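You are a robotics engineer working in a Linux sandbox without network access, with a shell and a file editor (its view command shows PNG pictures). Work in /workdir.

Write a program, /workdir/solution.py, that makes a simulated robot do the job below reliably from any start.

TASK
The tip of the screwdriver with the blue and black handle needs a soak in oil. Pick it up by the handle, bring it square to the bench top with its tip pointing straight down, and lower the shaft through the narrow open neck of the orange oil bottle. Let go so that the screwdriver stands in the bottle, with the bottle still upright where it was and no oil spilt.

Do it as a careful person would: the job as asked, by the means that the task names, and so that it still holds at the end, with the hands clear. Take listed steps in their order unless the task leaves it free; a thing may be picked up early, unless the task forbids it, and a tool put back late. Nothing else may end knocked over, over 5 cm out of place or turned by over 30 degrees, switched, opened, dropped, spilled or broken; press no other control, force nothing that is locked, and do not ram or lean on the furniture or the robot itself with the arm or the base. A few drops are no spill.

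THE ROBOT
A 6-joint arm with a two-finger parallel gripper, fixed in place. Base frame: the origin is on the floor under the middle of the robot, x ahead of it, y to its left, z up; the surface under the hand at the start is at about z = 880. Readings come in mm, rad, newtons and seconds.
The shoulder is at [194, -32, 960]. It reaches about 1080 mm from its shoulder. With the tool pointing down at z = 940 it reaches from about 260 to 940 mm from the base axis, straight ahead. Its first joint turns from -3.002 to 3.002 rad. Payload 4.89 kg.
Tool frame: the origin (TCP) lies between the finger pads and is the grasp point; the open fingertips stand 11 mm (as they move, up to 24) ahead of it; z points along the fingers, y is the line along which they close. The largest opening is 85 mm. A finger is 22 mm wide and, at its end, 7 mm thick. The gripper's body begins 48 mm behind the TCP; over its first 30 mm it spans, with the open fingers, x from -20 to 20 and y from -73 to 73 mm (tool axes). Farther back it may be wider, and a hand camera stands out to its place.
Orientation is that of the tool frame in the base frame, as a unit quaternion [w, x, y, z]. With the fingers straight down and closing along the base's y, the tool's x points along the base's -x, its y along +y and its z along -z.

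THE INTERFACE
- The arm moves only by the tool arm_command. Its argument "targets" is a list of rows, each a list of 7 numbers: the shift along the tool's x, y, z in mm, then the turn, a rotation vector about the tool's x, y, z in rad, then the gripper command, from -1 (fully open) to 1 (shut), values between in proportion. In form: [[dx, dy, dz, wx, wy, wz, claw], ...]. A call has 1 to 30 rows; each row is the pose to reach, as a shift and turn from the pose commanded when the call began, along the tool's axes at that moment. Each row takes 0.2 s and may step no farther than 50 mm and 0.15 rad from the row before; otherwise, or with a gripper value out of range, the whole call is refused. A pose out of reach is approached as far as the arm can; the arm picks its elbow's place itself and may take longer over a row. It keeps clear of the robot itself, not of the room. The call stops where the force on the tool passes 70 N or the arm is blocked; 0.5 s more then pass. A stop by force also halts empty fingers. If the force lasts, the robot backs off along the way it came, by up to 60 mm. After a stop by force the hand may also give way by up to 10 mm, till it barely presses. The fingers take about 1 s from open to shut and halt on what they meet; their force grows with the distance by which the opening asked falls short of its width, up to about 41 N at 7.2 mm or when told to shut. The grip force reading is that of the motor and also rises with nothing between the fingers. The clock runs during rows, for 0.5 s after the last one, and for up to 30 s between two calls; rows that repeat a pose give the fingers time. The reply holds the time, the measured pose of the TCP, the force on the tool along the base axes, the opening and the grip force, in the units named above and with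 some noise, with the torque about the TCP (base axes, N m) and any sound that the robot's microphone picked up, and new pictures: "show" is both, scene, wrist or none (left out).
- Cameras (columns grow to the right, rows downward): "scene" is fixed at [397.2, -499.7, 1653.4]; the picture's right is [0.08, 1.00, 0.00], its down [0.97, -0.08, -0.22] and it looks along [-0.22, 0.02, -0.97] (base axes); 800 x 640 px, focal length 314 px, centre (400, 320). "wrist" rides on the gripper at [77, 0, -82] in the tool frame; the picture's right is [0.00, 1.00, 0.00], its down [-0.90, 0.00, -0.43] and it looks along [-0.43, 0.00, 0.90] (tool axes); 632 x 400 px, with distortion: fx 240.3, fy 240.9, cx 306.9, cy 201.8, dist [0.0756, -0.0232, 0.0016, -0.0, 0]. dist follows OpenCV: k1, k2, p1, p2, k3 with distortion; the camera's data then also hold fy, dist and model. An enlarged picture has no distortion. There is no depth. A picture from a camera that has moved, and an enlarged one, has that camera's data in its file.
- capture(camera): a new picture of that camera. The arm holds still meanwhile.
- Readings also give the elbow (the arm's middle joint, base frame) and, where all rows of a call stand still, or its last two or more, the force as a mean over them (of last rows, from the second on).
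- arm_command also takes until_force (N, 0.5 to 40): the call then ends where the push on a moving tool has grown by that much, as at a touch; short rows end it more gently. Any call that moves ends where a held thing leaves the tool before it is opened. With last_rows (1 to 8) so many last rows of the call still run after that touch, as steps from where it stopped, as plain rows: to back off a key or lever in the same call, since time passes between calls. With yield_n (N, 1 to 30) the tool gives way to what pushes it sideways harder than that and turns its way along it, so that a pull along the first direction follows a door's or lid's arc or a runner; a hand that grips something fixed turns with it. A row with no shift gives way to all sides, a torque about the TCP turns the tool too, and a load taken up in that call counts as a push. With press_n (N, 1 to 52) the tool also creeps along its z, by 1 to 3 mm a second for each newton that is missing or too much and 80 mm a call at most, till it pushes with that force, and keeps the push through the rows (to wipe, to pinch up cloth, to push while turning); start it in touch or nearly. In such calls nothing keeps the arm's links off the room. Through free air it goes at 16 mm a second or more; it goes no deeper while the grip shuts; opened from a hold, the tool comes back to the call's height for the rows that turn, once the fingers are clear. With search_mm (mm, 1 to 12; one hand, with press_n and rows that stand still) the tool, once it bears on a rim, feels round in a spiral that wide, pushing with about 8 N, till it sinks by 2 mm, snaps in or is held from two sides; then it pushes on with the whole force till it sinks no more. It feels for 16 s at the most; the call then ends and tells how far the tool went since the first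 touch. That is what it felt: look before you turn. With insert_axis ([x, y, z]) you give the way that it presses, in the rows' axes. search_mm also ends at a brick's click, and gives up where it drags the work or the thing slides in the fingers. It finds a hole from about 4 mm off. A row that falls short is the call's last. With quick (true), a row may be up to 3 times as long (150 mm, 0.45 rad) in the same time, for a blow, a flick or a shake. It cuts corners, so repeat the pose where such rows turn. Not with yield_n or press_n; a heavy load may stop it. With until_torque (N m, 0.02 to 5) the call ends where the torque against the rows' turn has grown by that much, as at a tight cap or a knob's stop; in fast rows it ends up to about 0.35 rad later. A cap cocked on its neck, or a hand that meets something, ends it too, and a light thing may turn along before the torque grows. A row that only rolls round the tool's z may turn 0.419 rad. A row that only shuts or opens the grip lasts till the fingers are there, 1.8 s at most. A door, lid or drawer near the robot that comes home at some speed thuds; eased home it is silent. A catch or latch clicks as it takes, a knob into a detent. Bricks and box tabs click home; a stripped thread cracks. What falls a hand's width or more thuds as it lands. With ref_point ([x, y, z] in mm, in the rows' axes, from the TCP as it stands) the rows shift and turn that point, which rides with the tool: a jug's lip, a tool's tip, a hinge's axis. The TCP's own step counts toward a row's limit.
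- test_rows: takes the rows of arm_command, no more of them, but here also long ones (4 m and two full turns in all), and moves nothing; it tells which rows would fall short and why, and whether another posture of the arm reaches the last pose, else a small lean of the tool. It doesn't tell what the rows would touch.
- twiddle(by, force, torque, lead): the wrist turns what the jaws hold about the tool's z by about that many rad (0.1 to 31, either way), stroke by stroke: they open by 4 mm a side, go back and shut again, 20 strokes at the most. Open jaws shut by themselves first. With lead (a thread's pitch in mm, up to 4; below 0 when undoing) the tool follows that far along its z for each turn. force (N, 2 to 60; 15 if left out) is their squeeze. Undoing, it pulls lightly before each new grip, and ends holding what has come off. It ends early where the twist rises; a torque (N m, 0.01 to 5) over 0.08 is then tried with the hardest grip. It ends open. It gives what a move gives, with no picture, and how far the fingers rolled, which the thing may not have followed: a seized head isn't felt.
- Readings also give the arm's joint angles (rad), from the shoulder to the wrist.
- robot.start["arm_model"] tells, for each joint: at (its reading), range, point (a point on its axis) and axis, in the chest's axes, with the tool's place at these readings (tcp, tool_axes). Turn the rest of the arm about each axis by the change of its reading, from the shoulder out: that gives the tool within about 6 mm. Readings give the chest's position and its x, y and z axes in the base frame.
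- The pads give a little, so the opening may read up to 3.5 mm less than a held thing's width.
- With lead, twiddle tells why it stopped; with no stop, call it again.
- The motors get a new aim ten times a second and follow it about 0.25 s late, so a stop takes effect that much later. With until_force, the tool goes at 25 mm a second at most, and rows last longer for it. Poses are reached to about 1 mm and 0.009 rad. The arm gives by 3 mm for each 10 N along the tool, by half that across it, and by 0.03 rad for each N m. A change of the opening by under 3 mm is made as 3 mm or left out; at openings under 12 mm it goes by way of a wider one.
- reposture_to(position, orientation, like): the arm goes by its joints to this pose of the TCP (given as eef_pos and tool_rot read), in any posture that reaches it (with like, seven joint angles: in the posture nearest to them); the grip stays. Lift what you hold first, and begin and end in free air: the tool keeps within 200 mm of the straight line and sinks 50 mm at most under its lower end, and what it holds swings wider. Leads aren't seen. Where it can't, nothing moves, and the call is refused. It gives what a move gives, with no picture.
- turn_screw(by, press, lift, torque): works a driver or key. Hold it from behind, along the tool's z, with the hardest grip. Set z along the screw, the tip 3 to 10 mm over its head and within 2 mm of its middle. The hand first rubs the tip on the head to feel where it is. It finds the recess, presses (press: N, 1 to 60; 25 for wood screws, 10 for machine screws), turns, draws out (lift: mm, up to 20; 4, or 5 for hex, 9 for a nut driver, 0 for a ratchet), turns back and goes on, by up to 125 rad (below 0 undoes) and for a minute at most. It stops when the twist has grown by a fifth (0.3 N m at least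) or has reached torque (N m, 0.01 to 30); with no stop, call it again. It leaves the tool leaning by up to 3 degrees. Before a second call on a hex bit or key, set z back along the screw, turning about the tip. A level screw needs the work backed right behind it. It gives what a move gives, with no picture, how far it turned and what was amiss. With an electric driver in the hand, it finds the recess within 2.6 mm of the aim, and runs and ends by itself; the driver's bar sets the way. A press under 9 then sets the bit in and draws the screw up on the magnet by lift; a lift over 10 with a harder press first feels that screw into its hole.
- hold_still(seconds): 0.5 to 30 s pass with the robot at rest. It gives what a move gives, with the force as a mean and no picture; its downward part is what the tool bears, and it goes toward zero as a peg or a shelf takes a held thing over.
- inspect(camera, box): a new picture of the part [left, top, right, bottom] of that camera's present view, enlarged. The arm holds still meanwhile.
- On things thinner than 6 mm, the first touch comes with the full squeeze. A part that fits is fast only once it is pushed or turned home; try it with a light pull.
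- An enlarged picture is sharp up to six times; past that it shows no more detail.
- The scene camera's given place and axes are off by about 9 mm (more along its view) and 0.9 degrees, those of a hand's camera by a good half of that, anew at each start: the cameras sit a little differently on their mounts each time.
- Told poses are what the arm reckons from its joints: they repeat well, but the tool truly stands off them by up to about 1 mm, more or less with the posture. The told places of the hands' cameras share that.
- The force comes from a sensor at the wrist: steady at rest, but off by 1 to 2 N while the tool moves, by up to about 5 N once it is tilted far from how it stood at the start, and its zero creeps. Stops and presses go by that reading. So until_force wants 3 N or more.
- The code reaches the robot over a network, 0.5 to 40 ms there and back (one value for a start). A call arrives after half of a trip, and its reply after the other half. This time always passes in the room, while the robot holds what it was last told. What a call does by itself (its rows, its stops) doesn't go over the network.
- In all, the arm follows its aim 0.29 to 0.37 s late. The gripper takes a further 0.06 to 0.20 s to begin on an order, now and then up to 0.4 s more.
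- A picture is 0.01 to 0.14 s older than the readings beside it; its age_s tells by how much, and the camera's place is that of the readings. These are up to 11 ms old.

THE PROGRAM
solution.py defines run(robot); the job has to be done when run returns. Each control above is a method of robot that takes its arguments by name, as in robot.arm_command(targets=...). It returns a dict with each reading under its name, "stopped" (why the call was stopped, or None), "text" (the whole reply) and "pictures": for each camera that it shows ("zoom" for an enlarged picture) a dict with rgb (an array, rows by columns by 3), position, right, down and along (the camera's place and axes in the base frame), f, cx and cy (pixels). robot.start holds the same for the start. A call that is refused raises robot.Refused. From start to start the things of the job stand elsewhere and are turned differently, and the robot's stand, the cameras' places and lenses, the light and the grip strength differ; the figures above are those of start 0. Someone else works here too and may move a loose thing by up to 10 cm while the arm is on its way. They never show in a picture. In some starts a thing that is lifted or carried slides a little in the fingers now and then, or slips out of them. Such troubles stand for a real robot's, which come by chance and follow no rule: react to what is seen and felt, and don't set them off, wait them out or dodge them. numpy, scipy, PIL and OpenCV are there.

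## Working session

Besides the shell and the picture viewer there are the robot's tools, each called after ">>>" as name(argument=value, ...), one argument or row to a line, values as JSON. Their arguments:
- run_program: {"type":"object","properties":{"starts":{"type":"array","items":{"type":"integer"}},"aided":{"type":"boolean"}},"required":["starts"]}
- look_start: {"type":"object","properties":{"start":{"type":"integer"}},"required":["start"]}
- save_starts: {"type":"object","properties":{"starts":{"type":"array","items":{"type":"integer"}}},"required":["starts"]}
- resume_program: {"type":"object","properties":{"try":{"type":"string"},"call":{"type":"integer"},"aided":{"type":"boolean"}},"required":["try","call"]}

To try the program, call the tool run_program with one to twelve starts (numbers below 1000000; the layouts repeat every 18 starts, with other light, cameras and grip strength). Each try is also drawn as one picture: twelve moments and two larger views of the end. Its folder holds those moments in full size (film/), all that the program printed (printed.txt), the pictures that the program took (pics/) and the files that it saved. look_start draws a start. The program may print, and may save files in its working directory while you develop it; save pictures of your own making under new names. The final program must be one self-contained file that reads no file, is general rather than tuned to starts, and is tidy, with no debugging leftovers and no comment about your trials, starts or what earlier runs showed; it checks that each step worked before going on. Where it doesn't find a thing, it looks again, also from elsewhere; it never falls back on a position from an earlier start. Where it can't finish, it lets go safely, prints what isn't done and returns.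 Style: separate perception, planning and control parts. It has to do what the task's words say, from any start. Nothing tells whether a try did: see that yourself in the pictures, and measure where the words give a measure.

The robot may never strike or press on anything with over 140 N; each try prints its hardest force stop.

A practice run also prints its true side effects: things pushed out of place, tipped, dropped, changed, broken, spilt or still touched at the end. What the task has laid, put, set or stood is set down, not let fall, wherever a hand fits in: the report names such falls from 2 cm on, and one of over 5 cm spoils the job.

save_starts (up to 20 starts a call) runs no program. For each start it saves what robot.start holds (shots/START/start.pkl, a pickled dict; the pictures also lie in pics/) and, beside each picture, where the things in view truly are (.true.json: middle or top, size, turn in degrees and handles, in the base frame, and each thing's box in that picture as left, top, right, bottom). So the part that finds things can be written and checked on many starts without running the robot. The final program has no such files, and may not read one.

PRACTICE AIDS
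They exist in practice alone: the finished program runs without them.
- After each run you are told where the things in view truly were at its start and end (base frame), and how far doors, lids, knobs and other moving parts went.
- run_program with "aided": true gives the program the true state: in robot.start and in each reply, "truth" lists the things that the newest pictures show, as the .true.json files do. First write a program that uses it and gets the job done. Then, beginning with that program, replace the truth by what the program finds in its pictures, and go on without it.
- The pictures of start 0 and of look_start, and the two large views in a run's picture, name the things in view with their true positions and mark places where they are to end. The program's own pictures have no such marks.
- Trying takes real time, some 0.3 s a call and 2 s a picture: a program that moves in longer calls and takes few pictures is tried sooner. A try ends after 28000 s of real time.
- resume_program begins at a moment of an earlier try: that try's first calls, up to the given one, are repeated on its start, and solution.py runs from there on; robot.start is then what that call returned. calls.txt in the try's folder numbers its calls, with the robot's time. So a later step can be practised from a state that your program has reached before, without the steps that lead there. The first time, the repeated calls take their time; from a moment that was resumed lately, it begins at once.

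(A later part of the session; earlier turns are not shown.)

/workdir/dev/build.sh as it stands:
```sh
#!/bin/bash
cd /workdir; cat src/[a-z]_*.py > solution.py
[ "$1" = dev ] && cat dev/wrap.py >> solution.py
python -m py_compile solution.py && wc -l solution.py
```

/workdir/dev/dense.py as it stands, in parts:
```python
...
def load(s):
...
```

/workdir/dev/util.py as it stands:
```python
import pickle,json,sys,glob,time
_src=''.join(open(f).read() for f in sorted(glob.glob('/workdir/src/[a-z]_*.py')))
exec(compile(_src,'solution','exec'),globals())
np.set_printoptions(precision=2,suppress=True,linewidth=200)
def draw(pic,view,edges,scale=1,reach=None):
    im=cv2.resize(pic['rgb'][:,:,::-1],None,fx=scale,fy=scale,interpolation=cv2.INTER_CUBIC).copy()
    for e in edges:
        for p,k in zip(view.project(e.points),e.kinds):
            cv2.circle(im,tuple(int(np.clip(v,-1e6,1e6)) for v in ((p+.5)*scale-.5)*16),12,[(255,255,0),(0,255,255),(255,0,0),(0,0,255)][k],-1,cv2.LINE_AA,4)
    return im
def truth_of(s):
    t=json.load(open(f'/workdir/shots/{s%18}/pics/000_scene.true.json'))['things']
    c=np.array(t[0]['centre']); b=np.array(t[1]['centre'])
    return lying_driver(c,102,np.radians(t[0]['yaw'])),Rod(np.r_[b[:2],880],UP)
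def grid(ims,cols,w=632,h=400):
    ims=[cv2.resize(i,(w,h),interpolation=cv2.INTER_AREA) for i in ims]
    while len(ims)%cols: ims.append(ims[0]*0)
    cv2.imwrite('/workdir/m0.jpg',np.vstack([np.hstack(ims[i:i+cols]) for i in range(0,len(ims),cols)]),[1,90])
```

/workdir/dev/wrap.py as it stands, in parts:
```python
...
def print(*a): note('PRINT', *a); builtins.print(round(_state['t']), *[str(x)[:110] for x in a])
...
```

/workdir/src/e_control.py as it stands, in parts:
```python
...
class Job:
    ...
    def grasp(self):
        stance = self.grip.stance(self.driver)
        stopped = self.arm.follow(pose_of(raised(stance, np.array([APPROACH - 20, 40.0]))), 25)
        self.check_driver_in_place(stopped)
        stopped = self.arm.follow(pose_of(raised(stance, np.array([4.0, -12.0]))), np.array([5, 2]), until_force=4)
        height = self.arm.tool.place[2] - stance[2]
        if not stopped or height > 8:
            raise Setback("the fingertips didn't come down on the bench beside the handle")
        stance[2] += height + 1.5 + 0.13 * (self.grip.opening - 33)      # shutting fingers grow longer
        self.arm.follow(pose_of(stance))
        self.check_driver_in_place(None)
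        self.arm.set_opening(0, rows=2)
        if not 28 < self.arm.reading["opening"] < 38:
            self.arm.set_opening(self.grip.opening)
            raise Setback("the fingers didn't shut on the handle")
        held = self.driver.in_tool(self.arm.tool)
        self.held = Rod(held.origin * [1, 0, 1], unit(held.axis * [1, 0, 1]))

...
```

>>> run_program(
  starts=[1,3,5,6,7,9,10,11,12,13,14,17],
  aided=true,
)

```text
start 1: the program ran to its end; ended at 101 s after 83 calls; force stops 0; side effects: none; picture: runs/019_start1/film.png
truly, at the start (base frame, mm): cross screwdriver middle [61.0, -574.0, 895.0], turned 137.0 degrees; oil bottle middle [427.0, -253.0, 927.0], turned 151.0 degrees; vice jaw middle [779.0, 310.0, 950.0], slid to -0.0 (shut 0.0, open 80.0); vice screw bar middle [726.0, 363.0, 926.0], turned to -0.0 degrees (shut 0.0, open 200.0); 4 mm hex key middle [701.0, -73.0, 882.0], turned 125.0 degrees; 5 mm hex key middle [653.0, -111.0, 883.0], turned 125.0 degrees
truly, at the end (base frame, mm): cross screwdriver middle [419.0, -250.0, 986.0], turned -77.0 degrees; oil bottle middle [427.0, -253.0, 927.0], turned 150.0 degrees; nozzle cap middle [651.0, -269.0, 899.0], turned -45.0 degrees; spares bin middle [592.0, -521.0, 942.0], turned -135.0 degrees; 6 mm hex key middle [606.0, -150.0, 883.0], turned 125.0 degrees; safety goggles middle [224.0, -691.0, 917.0], turned -135.0 degrees; 5 mm hex key middle [653.0, -111.0, 883.0], turned 125.0 degrees; tape measure middle [479.0, -691.0, 913.0], turned -125.0 degrees
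truly, parts that move: vice jaw slides from 0 (shut) to 80 (open) mm: -0 at the start, -0 to -0 on the way, -0 at the end; vice screw bar turns from 0 (shut) to 200 (open) degrees: -0 at the start, -0 to -0 on the way, -0 at the end
101 The screwdriver stands in the bottle.

start 3: the program ran to its end; ended at 51 s after 44 calls; force stops 0; side effects: none; picture: runs/019_start3/film.png
truly, at the start (base frame, mm): cross screwdriver middle [404.0, -162.0, 895.0], turned 100.0 degrees; oil bottle middle [519.0, -310.0, 927.0], turned 134.0 degrees
truly, at the end (base frame, mm): cross screwdriver middle [526.0, -301.0, 986.0], turned 174.0 degrees; oil bottle middle [519.0, -310.0, 927.0], turned 134.0 degrees; 6 mm hex key middle [682.0, -21.0, 883.0], turned 125.0 degrees; spares bin middle [592.0, -521.0, 942.0], turned -135.0 degrees; oil can middle [804.0, -365.0, 973.0], turned -105.0 degrees; 5 mm hex key middle [729.0, 18.0, 883.0], turned 125.0 degrees; left workbench drawer middle [728.0, -60.0, 741.0], slid to 0.0 (shut 0.0, open 385.0)
truly, parts that move: right workbench drawer slides from 0 (shut) to 385 (open) mm: 0 at the start, 0 to 0 on the way, 0 at the end; left workbench drawer slides from 0 (shut) to 385 (open) mm: 0 at the start, 0 to 0 on the way, 0 at the end
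51 The screwdriver stands in the bottle.

start 5: the program ran to its end; ended at 147 s after 123 calls; force stops 0; side effects: none; picture: runs/019_start5/film.png
truly, at the start (base frame, mm): cross screwdriver middle [101.0, -507.0, 895.0], turned 39.0 degrees; oil bottle middle [591.0, -329.0, 927.0], turned -98.0 degrees
truly, at the end (base frame, mm): cross screwdriver middle [595.0, -317.0, 985.0], turned -113.0 degrees; oil bottle middle [591.0, -329.0, 927.0], turned -98.0 degrees; nozzle cap middle [651.0, -268.0, 899.0], turned -45.0 degrees; 6 mm hex key middle [554.0, -150.0, 883.0], turned 125.0 degrees; 4 mm hex key middle [649.0, -73.0, 882.0], turned 125.0 degrees; oil can middle [804.0, -365.0, 973.0], turned -105.0 degrees; spares bin middle [592.0, -521.0, 942.0], turned -135.0 degrees; bench grinder plug middle [925.0, -401.0, 1080.0], turned -135.0 degrees; bench grinder cord middle [944.0, -322.0, 919.0]; bench grinder wheels middle [974.0, -82.0, 1005.0], turned to 0.0 degrees (shut 0.0, open 180.0); bench grinder switch middle [920.0, -29.0, 908.0], turned to -7.0 degrees (shut -7.0, open 7.0)
truly, parts that move: bench grinder wheels turns from 0 (shut) to 180 (open) degrees: 0 at the start, 0 to 0 on the way, 0 at the end; bench grinder switch turns from -7 (shut) to 7 (open) degrees: -7 at the start, -7 to -7 on the way, -7 at the end
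39 Starting over: the screwdriver slipped out of the fingers.
86 Starting over: the screwdriver slipped out of the fingers.
147 The screwdriver stands in the bottle.

start 6: the program ran to its end; ended at 51 s after 44 calls; force stops 0; side effects: none; picture: runs/019_start6/film.png
truly, at the start (base frame, mm): cross screwdriver middle [398.0, -235.0, 895.0], turned -146.0 degrees; oil bottle middle [718.0, -118.0, 927.0], turned -36.0 degrees; nozzle cap middle [615.0, -233.0, 899.0], turned -45.0 degrees; 6 mm hex key middle [682.0, 49.0, 883.0], turned 125.0 degrees; oil can middle [769.0, -330.0, 973.0], turned -105.0 degrees; 5 mm hex key middle [729.0, 88.0, 883.0], turned 125.0 degrees; bench grinder plug middle [890.0, -366.0, 1080.0], turned -135.0 degrees; bench grinder wheels middle [938.0, -47.0, 1005.0], turned to 0.0 degrees (shut 0.0, open 180.0)
truly, at the end (base frame, mm): cross screwdriver middle [713.0, -110.0, 986.0], turned -134.0 degrees; oil bottle middle [718.0, -118.0, 927.0], turned -36.0 degrees; nozzle cap middle [615.0, -233.0, 899.0], turned -45.0 degrees; 6 mm hex key middle [682.0, 49.0, 883.0], turned 125.0 degrees; 5 mm hex key middle [729.0, 88.0, 883.0], turned 125.0 degrees; oil can middle [769.0, -330.0, 973.0], turned -105.0 degrees; bench grinder wheels middle [938.0, -47.0, 1005.0], turned to 0.0 degrees (shut 0.0, open 180.0); bench grinder switch middle [885.0, 6.0, 908.0], turned to -7.0 degrees (shut -7.0, open 7.0); 4 mm hex key middle [777.0, 127.0, 882.0], turned 125.0 degrees; bench grinder plug middle [890.0, -366.0, 1080.0], turned -135.0 degrees; bench grinder cord middle [909.0, -287.0, 919.0]; spares bin middle [557.0, -486.0, 942.0], turned -135.0 degrees
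truly, parts that move: bench grinder wheels turns from 0 (shut) to 180 (open) degrees: 0 at the start, 0 to 0 on the way, 0 at the end; bench grinder switch turns from -7 (shut) to 7 (open) degrees: -7 at the start, -7 to -7 on the way, -7 at the end
51 The screwdriver stands in the bottle.

start 7: the program ran to its end; ended at 132 s after 114 calls; force stops 0; side effects: none; picture: runs/019_start7/film.png
truly, at the start (base frame, mm): cross screwdriver middle [371.0, -433.0, 895.0], turned -1.0 degrees; oil bottle middle [330.0, -245.0, 927.0], turned 121.0 degrees; safety goggles middle [224.0, -691.0, 917.0], turned -135.0 degrees
truly, at the end (base frame, mm): cross screwdriver middle [336.0, -252.0, 986.0], turned 71.0 degrees; oil bottle middle [330.0, -245.0, 927.0], turned 121.0 degrees; nozzle cap middle [651.0, -268.0, 899.0], turned -45.0 degrees; 6 mm hex key middle [605.0, -99.0, 883.0], turned 125.0 degrees; spares bin middle [592.0, -521.0, 942.0], turned -135.0 degrees; oil can middle [804.0, -365.0, 973.0], turned -105.0 degrees
36 Starting over: the screwdriver slipped out of the fingers.
76 Starting over: the screwdriver slipped out of the fingers.
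132 The screwdriver stands in the bottle.

start 9: the program ran to its end; ended at 105 s after 83 calls; force stops 0; side effects: none; picture: runs/019_start9/film.png
truly, at the start (base frame, mm): cross screwdriver middle [172.0, -500.0, 895.0], turned 84.0 degrees; oil bottle middle [500.0, -228.0, 927.0], turned -12.0 degrees; spares bin middle [592.0, -592.0, 942.0], turned -135.0 degrees; safety goggles middle [224.0, -761.0, 917.0], turned -135.0 degrees; nozzle cap middle [651.0, -339.0, 899.0], turned -45.0 degrees
truly, at the end (base frame, mm): cross screwdriver middle [506.0, -221.0, 986.0], turned 179.0 degrees; oil bottle middle [500.0, -228.0, 927.0], turned -12.0 degrees; 6 mm hex key middle [702.0, -72.0, 883.0], turned 125.0 degrees; nozzle cap middle [651.0, -339.0, 899.0], turned -45.0 degrees; 5 mm hex key middle [749.0, -33.0, 883.0], turned 125.0 degrees; 4 mm hex key middle [797.0, 5.0, 882.0], turned 125.0 degrees
105 The screwdriver stands in the bottle.

start 10: the program ran to its end; ended at 64 s after 45 calls; force stops 0; side effects: none; picture: runs/019_start10/film.png
truly, at the start (base frame, mm): cross screwdriver middle [318.0, -426.0, 895.0], turned 76.0 degrees; oil bottle middle [634.0, -140.0, 927.0], turned -117.0 degrees
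truly, at the end (base frame, mm): cross screwdriver middle [638.0, -132.0, 986.0], turned -173.0 degrees; oil bottle middle [634.0, -140.0, 927.0], turned -117.0 degrees; 6 mm hex key middle [716.0, -59.0, 883.0], turned 125.0 degrees; 5 mm hex key middle [763.0, -20.0, 883.0], turned 125.0 degrees; 4 mm hex key middle [810.0, 19.0, 882.0], turned 125.0 degrees; nozzle cap middle [651.0, -339.0, 899.0], turned -45.0 degrees; left workbench drawer middle [728.0, -130.0, 741.0], slid to 0.0 (shut 0.0, open 385.0); vice jaw middle [779.0, 240.0, 950.0], slid to -0.0 (shut 0.0, open 80.0); bench grinder switch middle [920.0, -100.0, 908.0], turned to -7.0 degrees (shut -7.0, open 7.0); vice screw bar middle [726.0, 292.0, 926.0], turned to -0.0 degrees (shut 0.0, open 200.0); bench grinder wheels middle [974.0, -153.0, 1005.0], turned to 0.0 degrees (shut 0.0, open 180.0)
truly, parts that move: bench grinder wheels turns from 0 (shut) to 180 (open) degrees: 0 at the start, 0 to 0 on the way, 0 at the end; right workbench drawer slides from 0 (shut) to 385 (open) mm: 0 at the start, 0 to 0 on the way, 0 at the end; bench grinder switch turns from -7 (shut) to 7 (open) degrees: -7 at the start, -7 to -7 on the way, -7 at the end; left workbench drawer slides from 0 (shut) to 385 (open) mm: 0 at the start, 0 to 0 on the way, 0 at the end; vice jaw slides from 0 (shut) to 80 (open) mm: -0 at the start, -0 to -0 on the way, -0 at the end; vice screw bar turns from 0 (shut) to 200 (open) degrees: -0 at the start, -0 to -0 on the way, -0 at the end
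64 The screwdriver stands in the bottle.

start 11: the program ran to its end; ended at 92 s after 83 calls; force stops 0; side effects: none; picture: runs/019_start11/film.png
truly, at the start (base frame, mm): cross screwdriver middle [159.0, -377.0, 895.0], turned -123.0 degrees; oil bottle middle [442.0, -307.0, 927.0], turned -21.0 degrees; safety goggles middle [189.0, -726.0, 917.0], turned -135.0 degrees
truly, at the end (base frame, mm): cross screwdriver middle [434.0, -306.0, 986.0], turned -67.0 degrees; oil bottle middle [442.0, -307.0, 927.0], turned -21.0 degrees; spares bin middle [557.0, -556.0, 942.0], turned -135.0 degrees; nozzle cap middle [615.0, -304.0, 899.0], turned -45.0 degrees; oil can middle [769.0, -400.0, 973.0], turned -105.0 degrees; safety goggles middle [189.0, -726.0, 917.0], turned -135.0 degrees
92 The screwdriver stands in the bottle.

start 12: the program ran to its end; ended at 115 s after 87 calls; force stops 0; side effects: none; picture: runs/019_start12/film.png
truly, at the start (base frame, mm): cross screwdriver middle [49.0, -564.0, 895.0], turned 109.0 degrees; oil bottle middle [368.0, -249.0, 927.0], turned -106.0 degrees; 6 mm hex key middle [580.0, -195.0, 883.0], turned 125.0 degrees; 5 mm hex key middle [627.0, -156.0, 883.0], turned 125.0 degrees; nozzle cap middle [615.0, -304.0, 899.0], turned -45.0 degrees
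truly, at the end (base frame, mm): cross screwdriver middle [359.0, -248.0, 986.0], turned -67.0 degrees; oil bottle middle [368.0, -249.0, 927.0], turned -106.0 degrees; nozzle cap middle [615.0, -304.0, 899.0], turned -45.0 degrees; 6 mm hex key middle [580.0, -195.0, 883.0], turned 125.0 degrees; spares bin middle [557.0, -556.0, 942.0], turned -135.0 degrees; 5 mm hex key middle [627.0, -156.0, 883.0], turned 125.0 degrees; safety goggles middle [189.0, -726.0, 917.0], turned -135.0 degrees
115 The screwdriver stands in the bottle.

start 13: the program ran to its end; ended at 52 s after 44 calls; force stops 0; side effects: none; picture: runs/019_start13/film.png
truly, at the start (base frame, mm): cross screwdriver middle [226.0, -435.0, 895.0], turned 145.0 degrees; oil bottle middle [412.0, -196.0, 927.0], turned 165.0 degrees; 6 mm hex key middle [650.0, -125.0, 883.0], turned 125.0 degrees; 5 mm hex key middle [697.0, -86.0, 883.0], turned 125.0 degrees; nozzle cap middle [651.0, -339.0, 899.0], turned -45.0 degrees; 4 mm hex key middle [745.0, -47.0, 882.0], turned 125.0 degrees
truly, at the end (base frame, mm): cross screwdriver middle [404.0, -193.0, 986.0], turned -78.0 degrees; oil bottle middle [412.0, -196.0, 927.0], turned 165.0 degrees; nozzle cap middle [651.0, -339.0, 899.0], turned -45.0 degrees; 6 mm hex key middle [650.0, -125.0, 883.0], turned 125.0 degrees
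52 The screwdriver stands in the bottle.

start 14: the program ran to its end; ended at 139 s after 128 calls; force stops 0; side effects: none; picture: runs/019_start14/film.png
truly, at the start (base frame, mm): cross screwdriver middle [165.0, -483.0, 895.0], turned -22.0 degrees; oil bottle middle [315.0, -288.0, 927.0], turned 19.0 degrees; safety goggles middle [189.0, -726.0, 917.0], turned -135.0 degrees; insulating tape middle [71.0, -848.0, 889.0], turned -45.0 degrees
truly, at the end (base frame, mm): cross screwdriver middle [322.0, -296.0, 986.0], turned 68.0 degrees; oil bottle middle [315.0, -288.0, 927.0], turned 19.0 degrees; 6 mm hex key middle [501.0, -116.0, 883.0], turned 125.0 degrees; spares bin middle [557.0, -556.0, 942.0], turned -135.0 degrees
37 Starting over: the screwdriver slipped out of the fingers.
139 The screwdriver stands in the bottle.

start 17: the program ran to its end; ended at 50 s after 44 calls; force stops 0; side effects: none; picture: runs/019_start17/film.png
truly, at the start (base frame, mm): cross screwdriver middle [224.0, -448.0, 895.0], turned -95.0 degrees; oil bottle middle [492.0, -262.0, 927.0], turned 108.0 degrees; safety goggles middle [224.0, -691.0, 917.0], turned -135.0 degrees; insulating tape middle [106.0, -813.0, 889.0], turned -45.0 degrees; tape measure middle [479.0, -690.0, 913.0], turned -125.0 degrees
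truly, at the end (base frame, mm): cross screwdriver middle [482.0, -262.0, 986.0], turned -54.0 degrees; oil bottle middle [492.0, -262.0, 927.0], turned 108.0 degrees; nozzle cap middle [651.0, -268.0, 899.0], turned -45.0 degrees; spares bin middle [592.0, -521.0, 942.0], turned -135.0 degrees; oil can middle [804.0, -365.0, 973.0], turned -105.0 degrees; safety goggles middle [224.0, -691.0, 917.0], turned -135.0 degrees
50 The screwdriver stands in the bottle.
```

```bash
cd /workdir && cat > dev/slips.py <<'E'
import pickle,sys,glob,re,numpy as np
for d in sorted(glob.glob('runs/01[89]_*')+glob.glob('runs/02*')):
    try: st,log=pickle.load(open(d+'/trace.pkl','rb'))
    except Exception as e: continue
    out=[];held=False
    for name,kw,r in log:
        if name!='arm_command': continue
        if not held and kw['targets'][-1][6]>0.9 and r['opening']>25:
            held=True;out.append(f"[F{r['grip_force']:.0f} o{r['opening']:.1f} z{r['eef_pos'][2]:.0f}");
        elif held and r['opening']<10: held=False;out.append("SLIP]")
        elif held and kw['targets'][-1][6]<0.9: held=False;out.append("ok]")
    print(d,*out)
E
python dev/slips.py
```

```text
runs/018_start0 [F41 o33.3 z906 ok]
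runs/018_start15 [F21 o33.7 z905 SLIP] [F20 o33.7 z906 SLIP] [F21 o33.1 z906 ok]
runs/018_start16 [F45 o33.1 z906 ok]
runs/018_start2 [F42 o33.6 z904 SLIP] [F42 o29.6 z906 ok]
runs/018_start4 [F30 o33.5 z906 ok]
runs/018_start8 [F21 o33.1 z906 ok]
runs/019_start1 [F23 o33.5 z905 ok] [F24 o33.1 z906 ok]
runs/019_start10 [F37 o33.3 z905 ok]
runs/019_start11 [F21 o33.6 z904 ok] [F20 o33.2 z906 ok]
runs/019_start12 [F45 o33.2 z904 ok] [F44 o33.5 z906 ok]
runs/019_start13 [F24 o33.6 z906 ok]
runs/019_start14 [F34 o33.3 z903 SLIP] [F34 o33.3 z903 ok] [F34 o33.3 z906 ok]
runs/019_start17 [F25 o33.7 z906 ok]
runs/019_start3 [F44 o33.2 z906 ok]
runs/019_start5 [F32 o33.7 z906 SLIP] [F32 o33.7 z906 SLIP] [F32 o33.7 z906 ok]
runs/019_start6 [F36 o33.1 z906 ok]
runs/019_start7 [F26 o33.6 z906 SLIP] [F27 o33.6 z906 SLIP] [F26 o33.2 z906 ok]
runs/019_start9 [F45 o33.2 z904 ok] [F45 o33.2 z907 ok]
```

```bash
cd /workdir && for s in 1 9 11 12 14; do echo == $s; grep -E "^ pick|lay_down|PRINT|routes_to_free" runs/019_start$s/notes.txt | cut -c1-200; done; python dev/maps.py 019_start1:1 019_start9:1 019_start11:1 019_start12:1 2>&1 | tail -3; cat dev/maps.py | head -40
```

```text
== 1
 pick (12, 62, 10, True, False) 0.10s
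 pick (12, 62, 10, True, False) 0.14s
lay_down
  routes_to_free_spot 28 (array([ 103.4, -612.5,  929.9,   -0.8,    0.2]), array([ 343.4, -412.5,  930.8,    0.3,    0.2]), 'zmax', np.float64(931.0)) 0.09s
 pick (15, 62, 10, False, True) 0.05s
 pick (15, 62, 10, False, True) 0.06s
PRINT The screwdriver stands in the bottle.
== 9
 pick (0, 62, 10, True, False) 0.10s
 pick (0, 62, 10, True, False) 0.13s
lay_down
  routes_to_free_spot 27 (array([ 166.5, -556.6,  928.7,   -1.7,    0. ]), array([ 286.5, -436.6,  929. ,    3.8,    0. ]), 'zmax', np.float64(929.0)) 0.09s
 pick (15, 62, 10, False, True) 0.02s
 pick (15, 62, 10, False, True) 0.04s
PRINT The screwdriver stands in the bottle.
== 11
 pick (0, 62, 10, False, False) 0.12s
 pick (0, 62, 10, False, False) 0.14s
lay_down
  routes_to_free_spot 27 (array([ 191.2, -328.7,  928.3,   -2.1,    0. ]), array([ 271.2, -408.7,  929. ,   -2.1,    0. ]), 'zmax', np.float64(929.0)) 0.08s
 pick (20, 62, 10, False, True) 0.06s
 pick (20, 62, 10, False, True) 0.07s
PRINT The screwdriver stands in the bottle.
== 12
 pick (0, 62, 10, True, False) 0.11s
 pick (0, 62, 10, False, False) 0.13s
 pick (0, 62, 10, False, False) 0.13s
lay_down
  routes_to_free_spot 28 (array([  66.5, -616.2,  928.7,   -4.4,   -0. ]), array([ 346.5, -416.2,  929. ,   -2.8,    0. ]), 'zmax', np.float64(929.0)) 0.08s
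 pick (15, 62, 10, False, True) 0.05s
 pick (15, 62, 10, False, True) 0.06s
PRINT The screwdriver stands in the bottle.
== 14
 pick (0, 62, 10, False, False) 0.10s
 pick (0, 62, 10, False, False) 0.14s
lay_down
  routes_to_free_spot 27 (array([ 113.6, -462.1,  928.8,   -0.4,    0. ]), array([ 233.6, -502.1,  929. ,    0. ,    0. ]), 'zmax', np.float64(929.0)) 0.08s
PRINT Starting over: the screwdriver slipped out of the fingers.
 pick (0, 62, 10, False, False) 0.09s
 pick (0, 62, 10, False, False) 0.13s
lay_down
  routes_to_free_spot 27 (array([ 120.6, -460.5,  929.2,   -0.4,   -0. ]), array([ 240.6, -460.5,  929. ,    0. ,    0. ]), 'zmax', np.float64(929.0)) 0.08s
 pick (20, 62, 10, False, True) 0.07s
 pick (20, 62, 10, False, True) 0.07s
PRINT The screwdriver stands in the bottle.
exec(open('dev/util.py').read())
def mapim(m,route=None,label=''):
    h=m['height'].astype(float); im=cv2.applyColorMap(np.clip(h*255/300,0,255).astype('u1'),cv2.COLORMAP_TURBO); im[h>1000]=90; im[(h==0)]=(200,220,230); im[(h==0)&(m['inset']==0)]=255
    k=3; im=cv2.resize(im,None,fx=k,fy=k,interpolation=cv2.INTER_NEAREST)
    P=lambda p:(int((p[1]+1280)/8*k+k/2),int((p[0]+1280)/8*k+k/2))
    if m['driver']: r=Rod(**m['driver']); cv2.line(im,P(r.at(0.)),P(r.at(204.)),(0,0,0),1); cv2.line(im,P(r.at(0.)),P(r.at(100.)),(0,0,0),8)
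    if m['bottle']: cv2.circle(im,P(m['bottle']['origin']),12,(0,120,255),2)
    if route is not None:
        for s in route[::3]: cv2.line(im,P(s),P(s[:3]+50*heading(s[3])),(0,160,0)); cv2.circle(im,P(s),2,(0,0,255),-1)
    im=im[380:960,60:720].copy(); cv2.putText(im,label,(5,20),0,.6,(0,0,255),2); return im
if __name__=='__main__':
    ims=[]
    for a in sys.argv[1:]:
        run,_,k=a.partition(':'); st,L=pickle.load(open(f'runs/{run}/trace.pkl','rb')); idx=[i for i,e in enumerate(L) if e[0]=='map']; i=idx[int(k or 0)]
        nxt=[e for e in L[i+1:] if e[0] in('map','route')]
        ims.append(mapim(L[i][2],nxt[0][2] if nxt and nxt[0][0]=='route' else None,a))
    grid(ims,3,560,492)
```

```bash
cd /workdir && cut -c1-220 runs/018_start2/notes.txt | sed -n '/SLIP\|slipped/,$p' | head -70
```

```text
PRINT Starting over: the screwdriver slipped out of the fingers.
clear_hand
   #42 t=34.8 rows=9 [483.0, -193.6, 1310.0] open 0.0 F [0.2, 0.3, -0.4]  
   #43 t=36.8 rows=1 [483.2, -193.8, 1309.9] open 84.8 F [0.2, 0.5, -0.3]  
survey
   #48 t=38.6 rows=3 [443.8, -204.4, 1310.5] open 84.8 F [1.5, 0.8, 0.0]  
   #52 t=40.3 rows=4 [493.3, -70.4, 1309.9] open 84.8 F [0.2, 0.0, 0.3]  
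   #56 t=41.8 rows=4 [549.2, 63.8, 1310.4] open 84.8 F [-0.1, 0.1, 0.4]  
 take_in mount [-1.2  3.9 -1.9] [0.2 0.4 0.2] driver (array([ 478.7, -224.2,  894.5]), 177) ([[477.0, -222.0, 896.0]], 174.0, 101) bottle [589.1  68.5 878.9] [588.0, 69.0, 927.0]
   #61 t=47.0 rows=11 [735.0, 86.6, 1310.0] open 84.8 F [-0.6, -0.3, 0.0]  
   #65 t=49.0 rows=5 [692.3, -104.4, 1309.9] open 84.8 F [0.1, 0.1, -0.1]  
   #69 t=50.8 rows=5 [618.8, -299.6, 1309.4] open 84.8 F [0.0, -0.2, 0.0]  
 take_in mount [-1.2  3.9 -1.9] [0.2 0.4 0.2] driver (array([ 478.7, -224.2,  894.5]), 177) ([[477.0, -222.0, 896.0]], 174.0, 101) bottle [589.1  68.5 878.9] [588.0, 69.0, 927.0]
approach
 pick (15, 62, 10, False, True) 0.02s
   #73 t=55.9 rows=1 [618.8, -299.2, 1309.8] open 62.0 F [-0.2, -0.3, -0.1]  
   #75 t=58.2 rows=8 [478.9, -224.5, 1036.2] open 62.0 F [0.8, 0.5, 0.5]  
 take_in mount [-1.2  3.9 -1.9] [0.2 0.4 0.2] driver (array([ 478. , -224.6,  895. ]), 177) ([[477.0, -222.0, 896.0]], 174.0, 101) bottle None [588.0, 69.0, 927.0]
 pick (15, 62, 10, False, True) 0.04s
grasp
   #79 t=61.1 rows=4 [477.2, -224.8, 946.4] open 62.0 F [0.7, 0.8, -0.1]  
   #81 t=64.6 rows=16 [477.8, -224.5, 900.7] open 62.0 F [0.8, 0.2, 1.1] stopped in row 15: the force on the tool changed by as much as was ask 
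   #82 t=65.5 rows=1 [477.3, -223.8, 905.5] open 62.0 F [0.2, 0.1, -0.4]  
   #84 t=67.2 rows=2 [477.4, -223.9, 905.6] open 29.6 F [0.5, 0.2, 0.1]  
  routes_to_bottle 7 (array([ 477.4, -223.9,  935.9,   -3.2,    0.3]), array([ 589.1,   57.8, 1155.5,    4.7,   -1.2]), 'zmax', np.float64(1155.0)) 0.02s
   #87 t=71.3 rows=17 [588.3, 57.4, 1156.5] open 29.6 F [0.3, -3.0, -1.8]  
insert
     fit_held_driver 0.81
     fit_bottle_past_driver 0.92
 sight True held [4.2 1.8 8.1] [18.6 -0.3] (array([ 2.9, -0.3, 10.2]), 87) tip-mouth [-0.1 -1.4 25.3] tilt 0.2 bottle [589.8  67.5 880. ] [588.0, 69.0, 927.0] 0.08s
lower_in
   #90 t=77.4 rows=30 [588.2, 58.9, 1043.4] open 29.6 F [-0.4, -2.9, 0.1] stopped in row 27: the force on the tool changed by as much as was ask 
  lower_in True
let_go
   #91 t=78.8 rows=4 [578.3, 58.7, 1043.2] open 29.6 F [0.6, -3.0, -0.7]  
   #92 t=79.9 rows=1 [578.2, 58.7, 1043.3] open 38.4 F [0.7, -2.6, -0.6]  
   #93 t=81.0 rows=1 [578.2, 58.7, 1043.2] open 46.4 F [0.8, -2.2, -0.7]  
   #94 t=82.2 rows=1 [578.2, 58.7, 1043.2] open 58.4 F [0.6, -2.5, -0.8]  
   #95 t=83.5 rows=1 [578.2, 58.7, 1043.2] open 85.2 F [0.9, -2.5, -0.8]  
   #96 t=85.8 rows=8 [576.7, -26.9, 1071.5] open 85.2 F [-0.3, -2.6, -0.9]  
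     fit_standing_driver 0.89
     fit_bottle_past_driver 0.8
PRINT The screwdriver stands in the bottle.
```

View /workdir/m0.jpg

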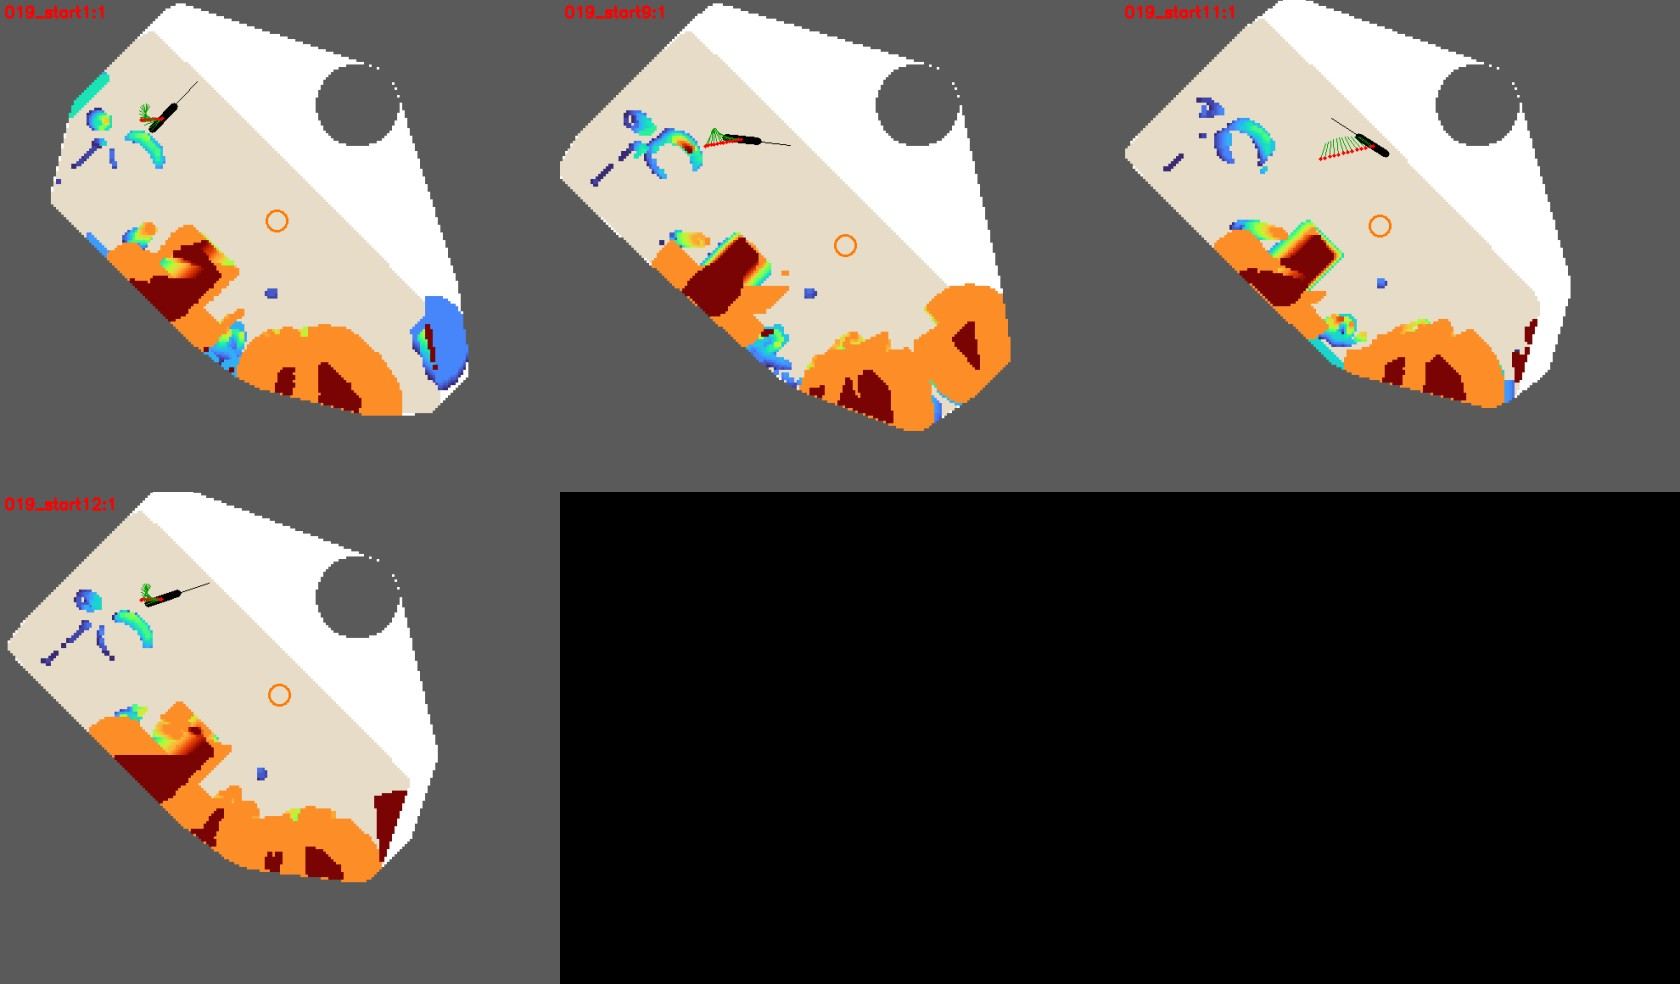

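```bash
cd /workdir && sed -i 's/if not 28 < self.arm.reading\["opening"\] < 38/if not 26 < self.arm.reading["opening"] < 38/' src/e_control.py && bash dev/build.sh dev
```

```text
1509 solution.py
```

>>> run_program(
  starts=[36,37,38,39,40,41,42,43,44,45,46,47],
  aided=true,
)

```text
start 36: the program ran to its end; ended at 225 s after 192 calls; force stops 0; side effects: none; picture: runs/020_start36/film.png
truly, at the start (base frame, mm): cross screwdriver middle [328.0, -517.0, 895.0], turned 119.0 degrees; oil bottle middle [507.0, -299.0, 927.0], turned 129.0 degrees; spares bin middle [592.0, -521.0, 942.0], turned -135.0 degrees; nozzle cap middle [651.0, -268.0, 899.0], turned -45.0 degrees
truly, at the end (base frame, mm): cross screwdriver middle [496.0, -303.0, 985.0], turned 11.0 degrees; oil bottle middle [507.0, -299.0, 927.0], turned 129.0 degrees; spares bin middle [592.0, -521.0, 942.0], turned -135.0 degrees; nozzle cap middle [651.0, -268.0, 899.0], turned -45.0 degrees; 6 mm hex key middle [600.0, -145.0, 883.0], turned 125.0 degrees; tape measure middle [479.0, -690.0, 913.0], turned -125.0 degrees; 5 mm hex key middle [647.0, -105.0, 883.0], turned 125.0 degrees; oil can middle [804.0, -365.0, 973.0], turned -105.0 degrees; safety goggles middle [224.0, -691.0, 917.0], turned -135.0 degrees; 4 mm hex key middle [695.0, -67.0, 882.0], turned 125.0 degrees
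35 Starting over: the screwdriver slipped out of the fingers.
121 Starting over: the screwdriver slipped out of the fingers.
225 The screwdriver stands in the bottle.

start 37: the program ran to its end; ended at 73 s after 55 calls; force stops 0; side effects: none; picture: runs/020_start37/film.png
truly, at the start (base frame, mm): cross screwdriver middle [61.0, -574.0, 895.0], turned 137.0 degrees; oil bottle middle [427.0, -253.0, 927.0], turned 151.0 degrees
truly, at the end (base frame, mm): cross screwdriver middle [418.0, -250.0, 986.0], turned -70.0 degrees; oil bottle middle [427.0, -253.0, 927.0], turned 151.0 degrees; nozzle cap middle [651.0, -268.0, 899.0], turned -45.0 degrees; spares bin middle [592.0, -521.0, 942.0], turned -135.0 degrees; 6 mm hex key middle [606.0, -150.0, 883.0], turned 125.0 degrees; safety goggles middle [224.0, -691.0, 917.0], turned -135.0 degrees; 5 mm hex key middle [653.0, -111.0, 883.0], turned 125.0 degrees; tape measure middle [479.0, -690.0, 913.0], turned -125.0 degrees
73 The screwdriver stands in the bottle.

start 38: the program ran to its end; ended at 101 s after 83 calls; force stops 0; side effects: none; picture: runs/020_start38/film.png
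truly, at the start (base frame, mm): cross screwdriver middle [373.0, -224.0, 895.0], turned 132.0 degrees; oil bottle middle [588.0, 69.0, 927.0], turned -72.0 degrees
truly, at the end (base frame, mm): cross screwdriver middle [579.0, 65.0, 986.0], turned -30.0 degrees; oil bottle middle [588.0, 69.0, 927.0], turned -72.0 degrees; 6 mm hex key middle [701.0, -3.0, 883.0], turned 125.0 degrees; 5 mm hex key middle [748.0, 36.0, 883.0], turned 125.0 degrees; nozzle cap middle [651.0, -268.0, 899.0], turned -45.0 degrees; 4 mm hex key middle [796.0, 75.0, 882.0], turned 125.0 degrees; left workbench drawer middle [728.0, -60.0, 741.0], slid to 0.0 (shut 0.0, open 385.0); bench grinder switch middle [920.0, -29.0, 908.0], turned to -7.0 degrees (shut -7.0, open 7.0); bench grinder wheels middle [974.0, -82.0, 1005.0], turned to 0.0 degrees (shut 0.0, open 180.0); vice jaw middle [779.0, 310.0, 950.0], slid to -0.0 (shut 0.0, open 80.0); vice screw bar middle [726.0, 363.0, 926.0], turned to -0.0 degrees (shut 0.0, open 200.0)
truly, parts that move: vice jaw slides from 0 (shut) to 80 (open) mm: -0 at the start, -0 to -0 on the way, -0 at the end; bench grinder wheels turns from 0 (shut) to 180 (open) degrees: 0 at the start, 0 to 0 on the way, 0 at the end; right workbench drawer slides from 0 (shut) to 385 (open) mm: 0 at the start, 0 to 0 on the way, 0 at the end; left workbench drawer slides from 0 (shut) to 385 (open) mm: 0 at the start, 0 to 0 on the way, 0 at the end; bench grinder switch turns from -7 (shut) to 7 (open) degrees: -7 at the start, -7 to -7 on the way, -7 at the end; vice screw bar turns from 0 (shut) to 200 (open) degrees: -0 at the start, -0 to -0 on the way, -0 at the end
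101 The screwdriver stands in the bottle.

start 39: the program ran to its end; ended at 58 s after 47 calls; force stops 0; side effects: none; picture: runs/020_start39/film.png
truly, at the start (base frame, mm): cross screwdriver middle [404.0, -162.0, 895.0], turned 100.0 degrees; oil bottle middle [519.0, -310.0, 927.0], turned 134.0 degrees; 6 mm hex key middle [682.0, -21.0, 883.0], turned 125.0 degrees; 5 mm hex key middle [729.0, 18.0, 883.0], turned 125.0 degrees; vice jaw middle [779.0, 310.0, 950.0], slid to -0.0 (shut 0.0, open 80.0); 4 mm hex key middle [777.0, 56.0, 882.0], turned 125.0 degrees; vice screw bar middle [726.0, 363.0, 926.0], turned to -0.0 degrees (shut 0.0, open 200.0)
truly, at the end (base frame, mm): cross screwdriver middle [515.0, -298.0, 985.0], turned -31.0 degrees; oil bottle middle [520.0, -310.0, 927.0], turned 135.0 degrees; nozzle cap middle [651.0, -268.0, 899.0], turned -45.0 degrees; 6 mm hex key middle [682.0, -21.0, 883.0], turned 125.0 degrees; spares bin middle [592.0, -521.0, 942.0], turned -135.0 degrees; oil can middle [804.0, -365.0, 973.0], turned -105.0 degrees; 5 mm hex key middle [729.0, 18.0, 883.0], turned 125.0 degrees; left workbench drawer middle [728.0, -60.0, 741.0], slid to 0.0 (shut 0.0, open 385.0); 4 mm hex key middle [777.0, 56.0, 882.0], turned 125.0 degrees; bench grinder plug middle [925.0, -401.0, 1080.0], turned -135.0 degrees
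truly, parts that move: vice jaw slides from 0 (shut) to 80 (open) mm: -0 at the start, -0 to -0 on the way, -0 at the end; vice screw bar turns from 0 (shut) to 200 (open) degrees: -0 at the start, -0 to -0 on the way, -0 at the end; right workbench drawer slides from 0 (shut) to 385 (open) mm: 0 at the start, 0 to 0 on the way, 0 at the end; left workbench drawer slides from 0 (shut) to 385 (open) mm: 0 at the start, 0 to 0 on the way, 0 at the end
58 The screwdriver stands in the bottle.

start 40: the program ran to its end; ended at 54 s after 44 calls; force stops 0; side effects: none; picture: runs/020_start40/film.png
truly, at the start (base frame, mm): cross screwdriver middle [447.0, -352.0, 895.0], turned -176.0 degrees; oil bottle middle [483.0, -97.0, 927.0], turned -62.0 degrees; nozzle cap middle [615.0, -304.0, 899.0], turned -45.0 degrees; spares bin middle [556.0, -556.0, 942.0], turned -135.0 degrees
truly, at the end (base frame, mm): cross screwdriver middle [473.0, -99.0, 986.0], turned -47.0 degrees; oil bottle middle [483.0, -97.0, 927.0], turned -62.0 degrees; nozzle cap middle [615.0, -304.0, 899.0], turned -45.0 degrees; 6 mm hex key middle [654.0, -50.0, 883.0], turned 125.0 degrees; 5 mm hex key middle [701.0, -11.0, 883.0], turned 125.0 degrees; spares bin middle [556.0, -556.0, 942.0], turned -135.0 degrees; 4 mm hex key middle [749.0, 28.0, 882.0], turned 125.0 degrees; oil can middle [769.0, -401.0, 973.0], turned -105.0 degrees
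truly, parts that move: bench grinder wheels turns from 0 (shut) to 180 (open) degrees: 0 at the start, 0 to 0 on the way, 0 at the end; bench grinder switch turns from -7 (shut) to 7 (open) degrees: -7 at the start, -7 to -7 on the way, -7 at the end
54 The screwdriver stands in the bottle.

start 41: the program ran to its end; ended at 162 s after 124 calls; force stops 0; side effects: none; picture: runs/020_start41/film.png
truly, at the start (base frame, mm): cross screwdriver middle [101.0, -507.0, 895.0], turned 39.0 degrees; oil bottle middle [591.0, -329.0, 927.0], turned -98.0 degrees; safety goggles middle [224.0, -691.0, 917.0], turned -135.0 degrees; insulating tape middle [106.0, -813.0, 889.0], turned -45.0 degrees; tape measure middle [479.0, -690.0, 913.0], turned -125.0 degrees
truly, at the end (base frame, mm): cross screwdriver middle [598.0, -331.0, 986.0], turned -128.0 degrees; oil bottle middle [591.0, -329.0, 927.0], turned -98.0 degrees; nozzle cap middle [651.0, -268.0, 899.0], turned -45.0 degrees; 6 mm hex key middle [554.0, -150.0, 883.0], turned 125.0 degrees; 5 mm hex key middle [601.0, -111.0, 883.0], turned 125.0 degrees; 4 mm hex key middle [649.0, -73.0, 882.0], turned 125.0 degrees; oil can middle [804.0, -365.0, 973.0], turned -105.0 degrees; spares bin middle [593.0, -521.0, 942.0], turned -135.0 degrees; bench grinder plug middle [925.0, -401.0, 1080.0], turned -135.0 degrees; bench grinder cord middle [944.0, -322.0, 919.0]; bench grinder wheels middle [974.0, -82.0, 1005.0], turned to 0.0 degrees (shut 0.0, open 180.0)
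truly, parts that move: bench grinder wheels turns from 0 (shut) to 180 (open) degrees: 0 at the start, 0 to 0 on the way, 0 at the end
45 Starting over: the screwdriver slipped out of the fingers.
162 The screwdriver stands in the bottle.

start 42: the program ran to its end; ended at 54 s after 44 calls; force stops 0; side effects: none; picture: runs/020_start42/film.png
truly, at the start (base frame, mm): cross screwdriver middle [398.0, -235.0, 895.0], turned -146.0 degrees; oil bottle middle [718.0, -118.0, 927.0], turned -36.0 degrees; vice jaw middle [744.0, 345.0, 950.0], slid to -0.0 (shut 0.0, open 80.0); vice screw bar middle [691.0, 398.0, 926.0], turned to -0.0 degrees (shut 0.0, open 200.0); 6 mm hex key middle [682.0, 49.0, 883.0], turned 125.0 degrees; 5 mm hex key middle [729.0, 88.0, 883.0], turned 125.0 degrees
truly, at the end (base frame, mm): cross screwdriver middle [713.0, -111.0, 986.0], turned -110.0 degrees; oil bottle middle [718.0, -118.0, 927.0], turned -36.0 degrees; nozzle cap middle [615.0, -233.0, 899.0], turned -45.0 degrees; 6 mm hex key middle [682.0, 49.0, 883.0], turned 125.0 degrees; 5 mm hex key middle [729.0, 88.0, 883.0], turned 125.0 degrees; oil can middle [769.0, -330.0, 973.0], turned -105.0 degrees; bench grinder wheels middle [938.0, -47.0, 1005.0], turned to 0.0 degrees (shut 0.0, open 180.0); bench grinder switch middle [885.0, 6.0, 908.0], turned to -7.0 degrees (shut -7.0, open 7.0); 4 mm hex key middle [777.0, 127.0, 882.0], turned 125.0 degrees; bench grinder plug middle [890.0, -366.0, 1080.0], turned -135.0 degrees; bench grinder cord middle [909.0, -287.0, 919.0]; spares bin middle [556.0, -486.0, 942.0], turned -135.0 degrees
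truly, parts that move: vice jaw slides from 0 (shut) to 80 (open) mm: -0 at the start, -0 to -0 on the way, -0 at the end; vice screw bar turns from 0 (shut) to 200 (open) degrees: -0 at the start, -0 to -0 on the way, -0 at the end; bench grinder wheels turns from 0 (shut) to 180 (open) degrees: 0 at the start, 0 to 0 on the way, 0 at the end; bench grinder switch turns from -7 (shut) to 7 (open) degrees: -7 at the start, -7 to -7 on the way, -7 at the end
54 The screwdriver stands in the bottle.

start 43: the program ran to its end; ended at 58 s after 47 calls; force stops 0; side effects: none; picture: runs/020_start43/film.png
truly, at the start (base frame, mm): cross screwdriver middle [371.0, -433.0, 895.0], turned -1.0 degrees; oil bottle middle [330.0, -245.0, 927.0], turned 121.0 degrees; safety goggles middle [224.0, -691.0, 917.0], turned -135.0 degrees
truly, at the end (base frame, mm): cross screwdriver middle [335.0, -253.0, 986.0], turned 50.0 degrees; oil bottle middle [330.0, -245.0, 927.0], turned 121.0 degrees; nozzle cap middle [651.0, -269.0, 899.0], turned -45.0 degrees; 6 mm hex key middle [605.0, -99.0, 883.0], turned 125.0 degrees; spares bin middle [592.0, -521.0, 942.0], turned -135.0 degrees; 5 mm hex key middle [652.0, -60.0, 883.0], turned 125.0 degrees; 4 mm hex key middle [700.0, -21.0, 882.0], turned 125.0 degrees; oil can middle [804.0, -365.0, 973.0], turned -105.0 degrees; right workbench drawer middle [272.0, -516.0, 741.0], slid to 0.0 (shut 0.0, open 385.0)
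truly, parts that move: right workbench drawer slides from 0 (shut) to 385 (open) mm: 0 at the start, 0 to 0 on the way, 0 at the end
58 The screwdriver stands in the bottle.

start 44: the program ran to its end; ended at 141 s after 114 calls; force stops 0; side effects: none; picture: runs/020_start44/film.png
truly, at the start (base frame, mm): cross screwdriver middle [304.0, -385.0, 895.0], turned 26.0 degrees; oil bottle middle [734.0, -155.0, 927.0], turned 134.0 degrees; safety goggles middle [224.0, -691.0, 917.0], turned -135.0 degrees
truly, at the end (base frame, mm): cross screwdriver middle [736.0, -147.0, 986.0], turned -50.0 degrees; oil bottle middle [734.0, -155.0, 927.0], turned 134.0 degrees; nozzle cap middle [651.0, -268.0, 899.0], turned -45.0 degrees; 6 mm hex key middle [685.0, -19.0, 883.0], turned 125.0 degrees; 5 mm hex key middle [732.0, 20.0, 883.0], turned 125.0 degrees; oil can middle [804.0, -365.0, 973.0], turned -105.0 degrees; 4 mm hex key middle [780.0, 59.0, 882.0], turned 125.0 degrees; bench grinder wheels middle [974.0, -82.0, 1005.0], turned to 0.0 degrees (shut 0.0, open 180.0); bench grinder switch middle [920.0, -29.0, 908.0], turned to -7.0 degrees (shut -7.0, open 7.0); left workbench drawer middle [728.0, -60.0, 741.0], slid to 0.0 (shut 0.0, open 385.0); bench grinder plug middle [925.0, -401.0, 1080.0], turned -135.0 degrees; bench grinder cord middle [944.0, -322.0, 919.0]; spares bin middle [592.0, -521.0, 942.0], turned -135.0 degrees
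truly, parts that move: bench grinder wheels turns from 0 (shut) to 180 (open) degrees: 0 at the start, 0 to 0 on the way, 0 at the end; right workbench drawer slides from 0 (shut) to 385 (open) mm: 0 at the start, 0 to 0 on the way, 0 at the end; left workbench drawer slides from 0 (shut) to 385 (open) mm: 0 at the start, 0 to 0 on the way, 0 at the end; bench grinder switch turns from -7 (shut) to 7 (open) degrees: -7 at the start, -7 to -7 on the way, -7 at the end
41 Starting over: the screwdriver slipped out of the fingers.
82 Starting over: the screwdriver slipped out of the fingers.
141 The screwdriver stands in the bottle.

start 45: the program ran to its end; ended at 105 s after 83 calls; force stops 0; side effects: none; picture: runs/020_start45/film.png
truly, at the start (base frame, mm): cross screwdriver middle [172.0, -500.0, 895.0], turned 84.0 degrees; oil bottle middle [500.0, -228.0, 927.0], turned -12.0 degrees
truly, at the end (base frame, mm): cross screwdriver middle [506.0, -220.0, 986.0], turned 175.0 degrees; oil bottle middle [500.0, -228.0, 927.0], turned -12.0 degrees; 6 mm hex key middle [702.0, -72.0, 883.0], turned 125.0 degrees; nozzle cap middle [651.0, -339.0, 899.0], turned -45.0 degrees; 5 mm hex key middle [749.0, -33.0, 883.0], turned 125.0 degrees; 4 mm hex key middle [797.0, 5.0, 882.0], turned 125.0 degrees
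105 The screwdriver stands in the bottle.

start 46: the program ran to its end; ended at 62 s after 48 calls; force stops 0; side effects: none; picture: runs/020_start46/film.png
truly, at the start (base frame, mm): cross screwdriver middle [318.0, -426.0, 895.0], turned 76.0 degrees; oil bottle middle [634.0, -140.0, 927.0], turned -117.0 degrees
truly, at the end (base frame, mm): cross screwdriver middle [638.0, -132.0, 986.0], turned -171.0 degrees; oil bottle middle [634.0, -140.0, 927.0], turned -117.0 degrees; 6 mm hex key middle [716.0, -59.0, 883.0], turned 125.0 degrees; 5 mm hex key middle [763.0, -20.0, 883.0], turned 125.0 degrees; 4 mm hex key middle [810.0, 19.0, 882.0], turned 125.0 degrees; nozzle cap middle [651.0, -339.0, 899.0], turned -45.0 degrees; vice jaw middle [779.0, 240.0, 950.0], slid to -0.0 (shut 0.0, open 80.0); bench grinder switch middle [920.0, -100.0, 908.0], turned to -7.0 degrees (shut -7.0, open 7.0); bench grinder wheels middle [974.0, -153.0, 1005.0], turned to 0.0 degrees (shut 0.0, open 180.0)
truly, parts that move: bench grinder wheels turns from 0 (shut) to 180 (open) degrees: 0 at the start, 0 to 0 on the way, 0 at the end; bench grinder switch turns from -7 (shut) to 7 (open) degrees: -7 at the start, -7 to -7 on the way, -7 at the end; vice jaw slides from 0 (shut) to 80 (open) mm: -0 at the start, -0 to -0 on the way, -0 at the end; vice screw bar turns from 0 (shut) to 200 (open) degrees: -0 at the start, -0 to -0 on the way, -0 at the end
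62 The screwdriver stands in the bottle.

start 47: the program ran to its end; ended at 101 s after 84 calls; force stops 0; side effects: none; picture: runs/020_start47/film.png
truly, at the start (base frame, mm): cross screwdriver middle [159.0, -377.0, 895.0], turned -123.0 degrees; oil bottle middle [442.0, -307.0, 927.0], turned -21.0 degrees; nozzle cap middle [615.0, -304.0, 899.0], turned -45.0 degrees; 6 mm hex key middle [669.0, -35.0, 883.0], turned 125.0 degrees
truly, at the end (base frame, mm): cross screwdriver middle [432.0, -308.0, 986.0], turned -57.0 degrees; oil bottle middle [442.0, -307.0, 927.0], turned -21.0 degrees; spares bin middle [557.0, -556.0, 942.0], turned -135.0 degrees; nozzle cap middle [615.0, -304.0, 899.0], turned -45.0 degrees; tape measure middle [443.0, -726.0, 913.0], turned -125.0 degrees; oil can middle [769.0, -400.0, 973.0], turned -105.0 degrees; safety goggles middle [189.0, -726.0, 917.0], turned -135.0 degrees
101 The screwdriver stands in the bottle.
```

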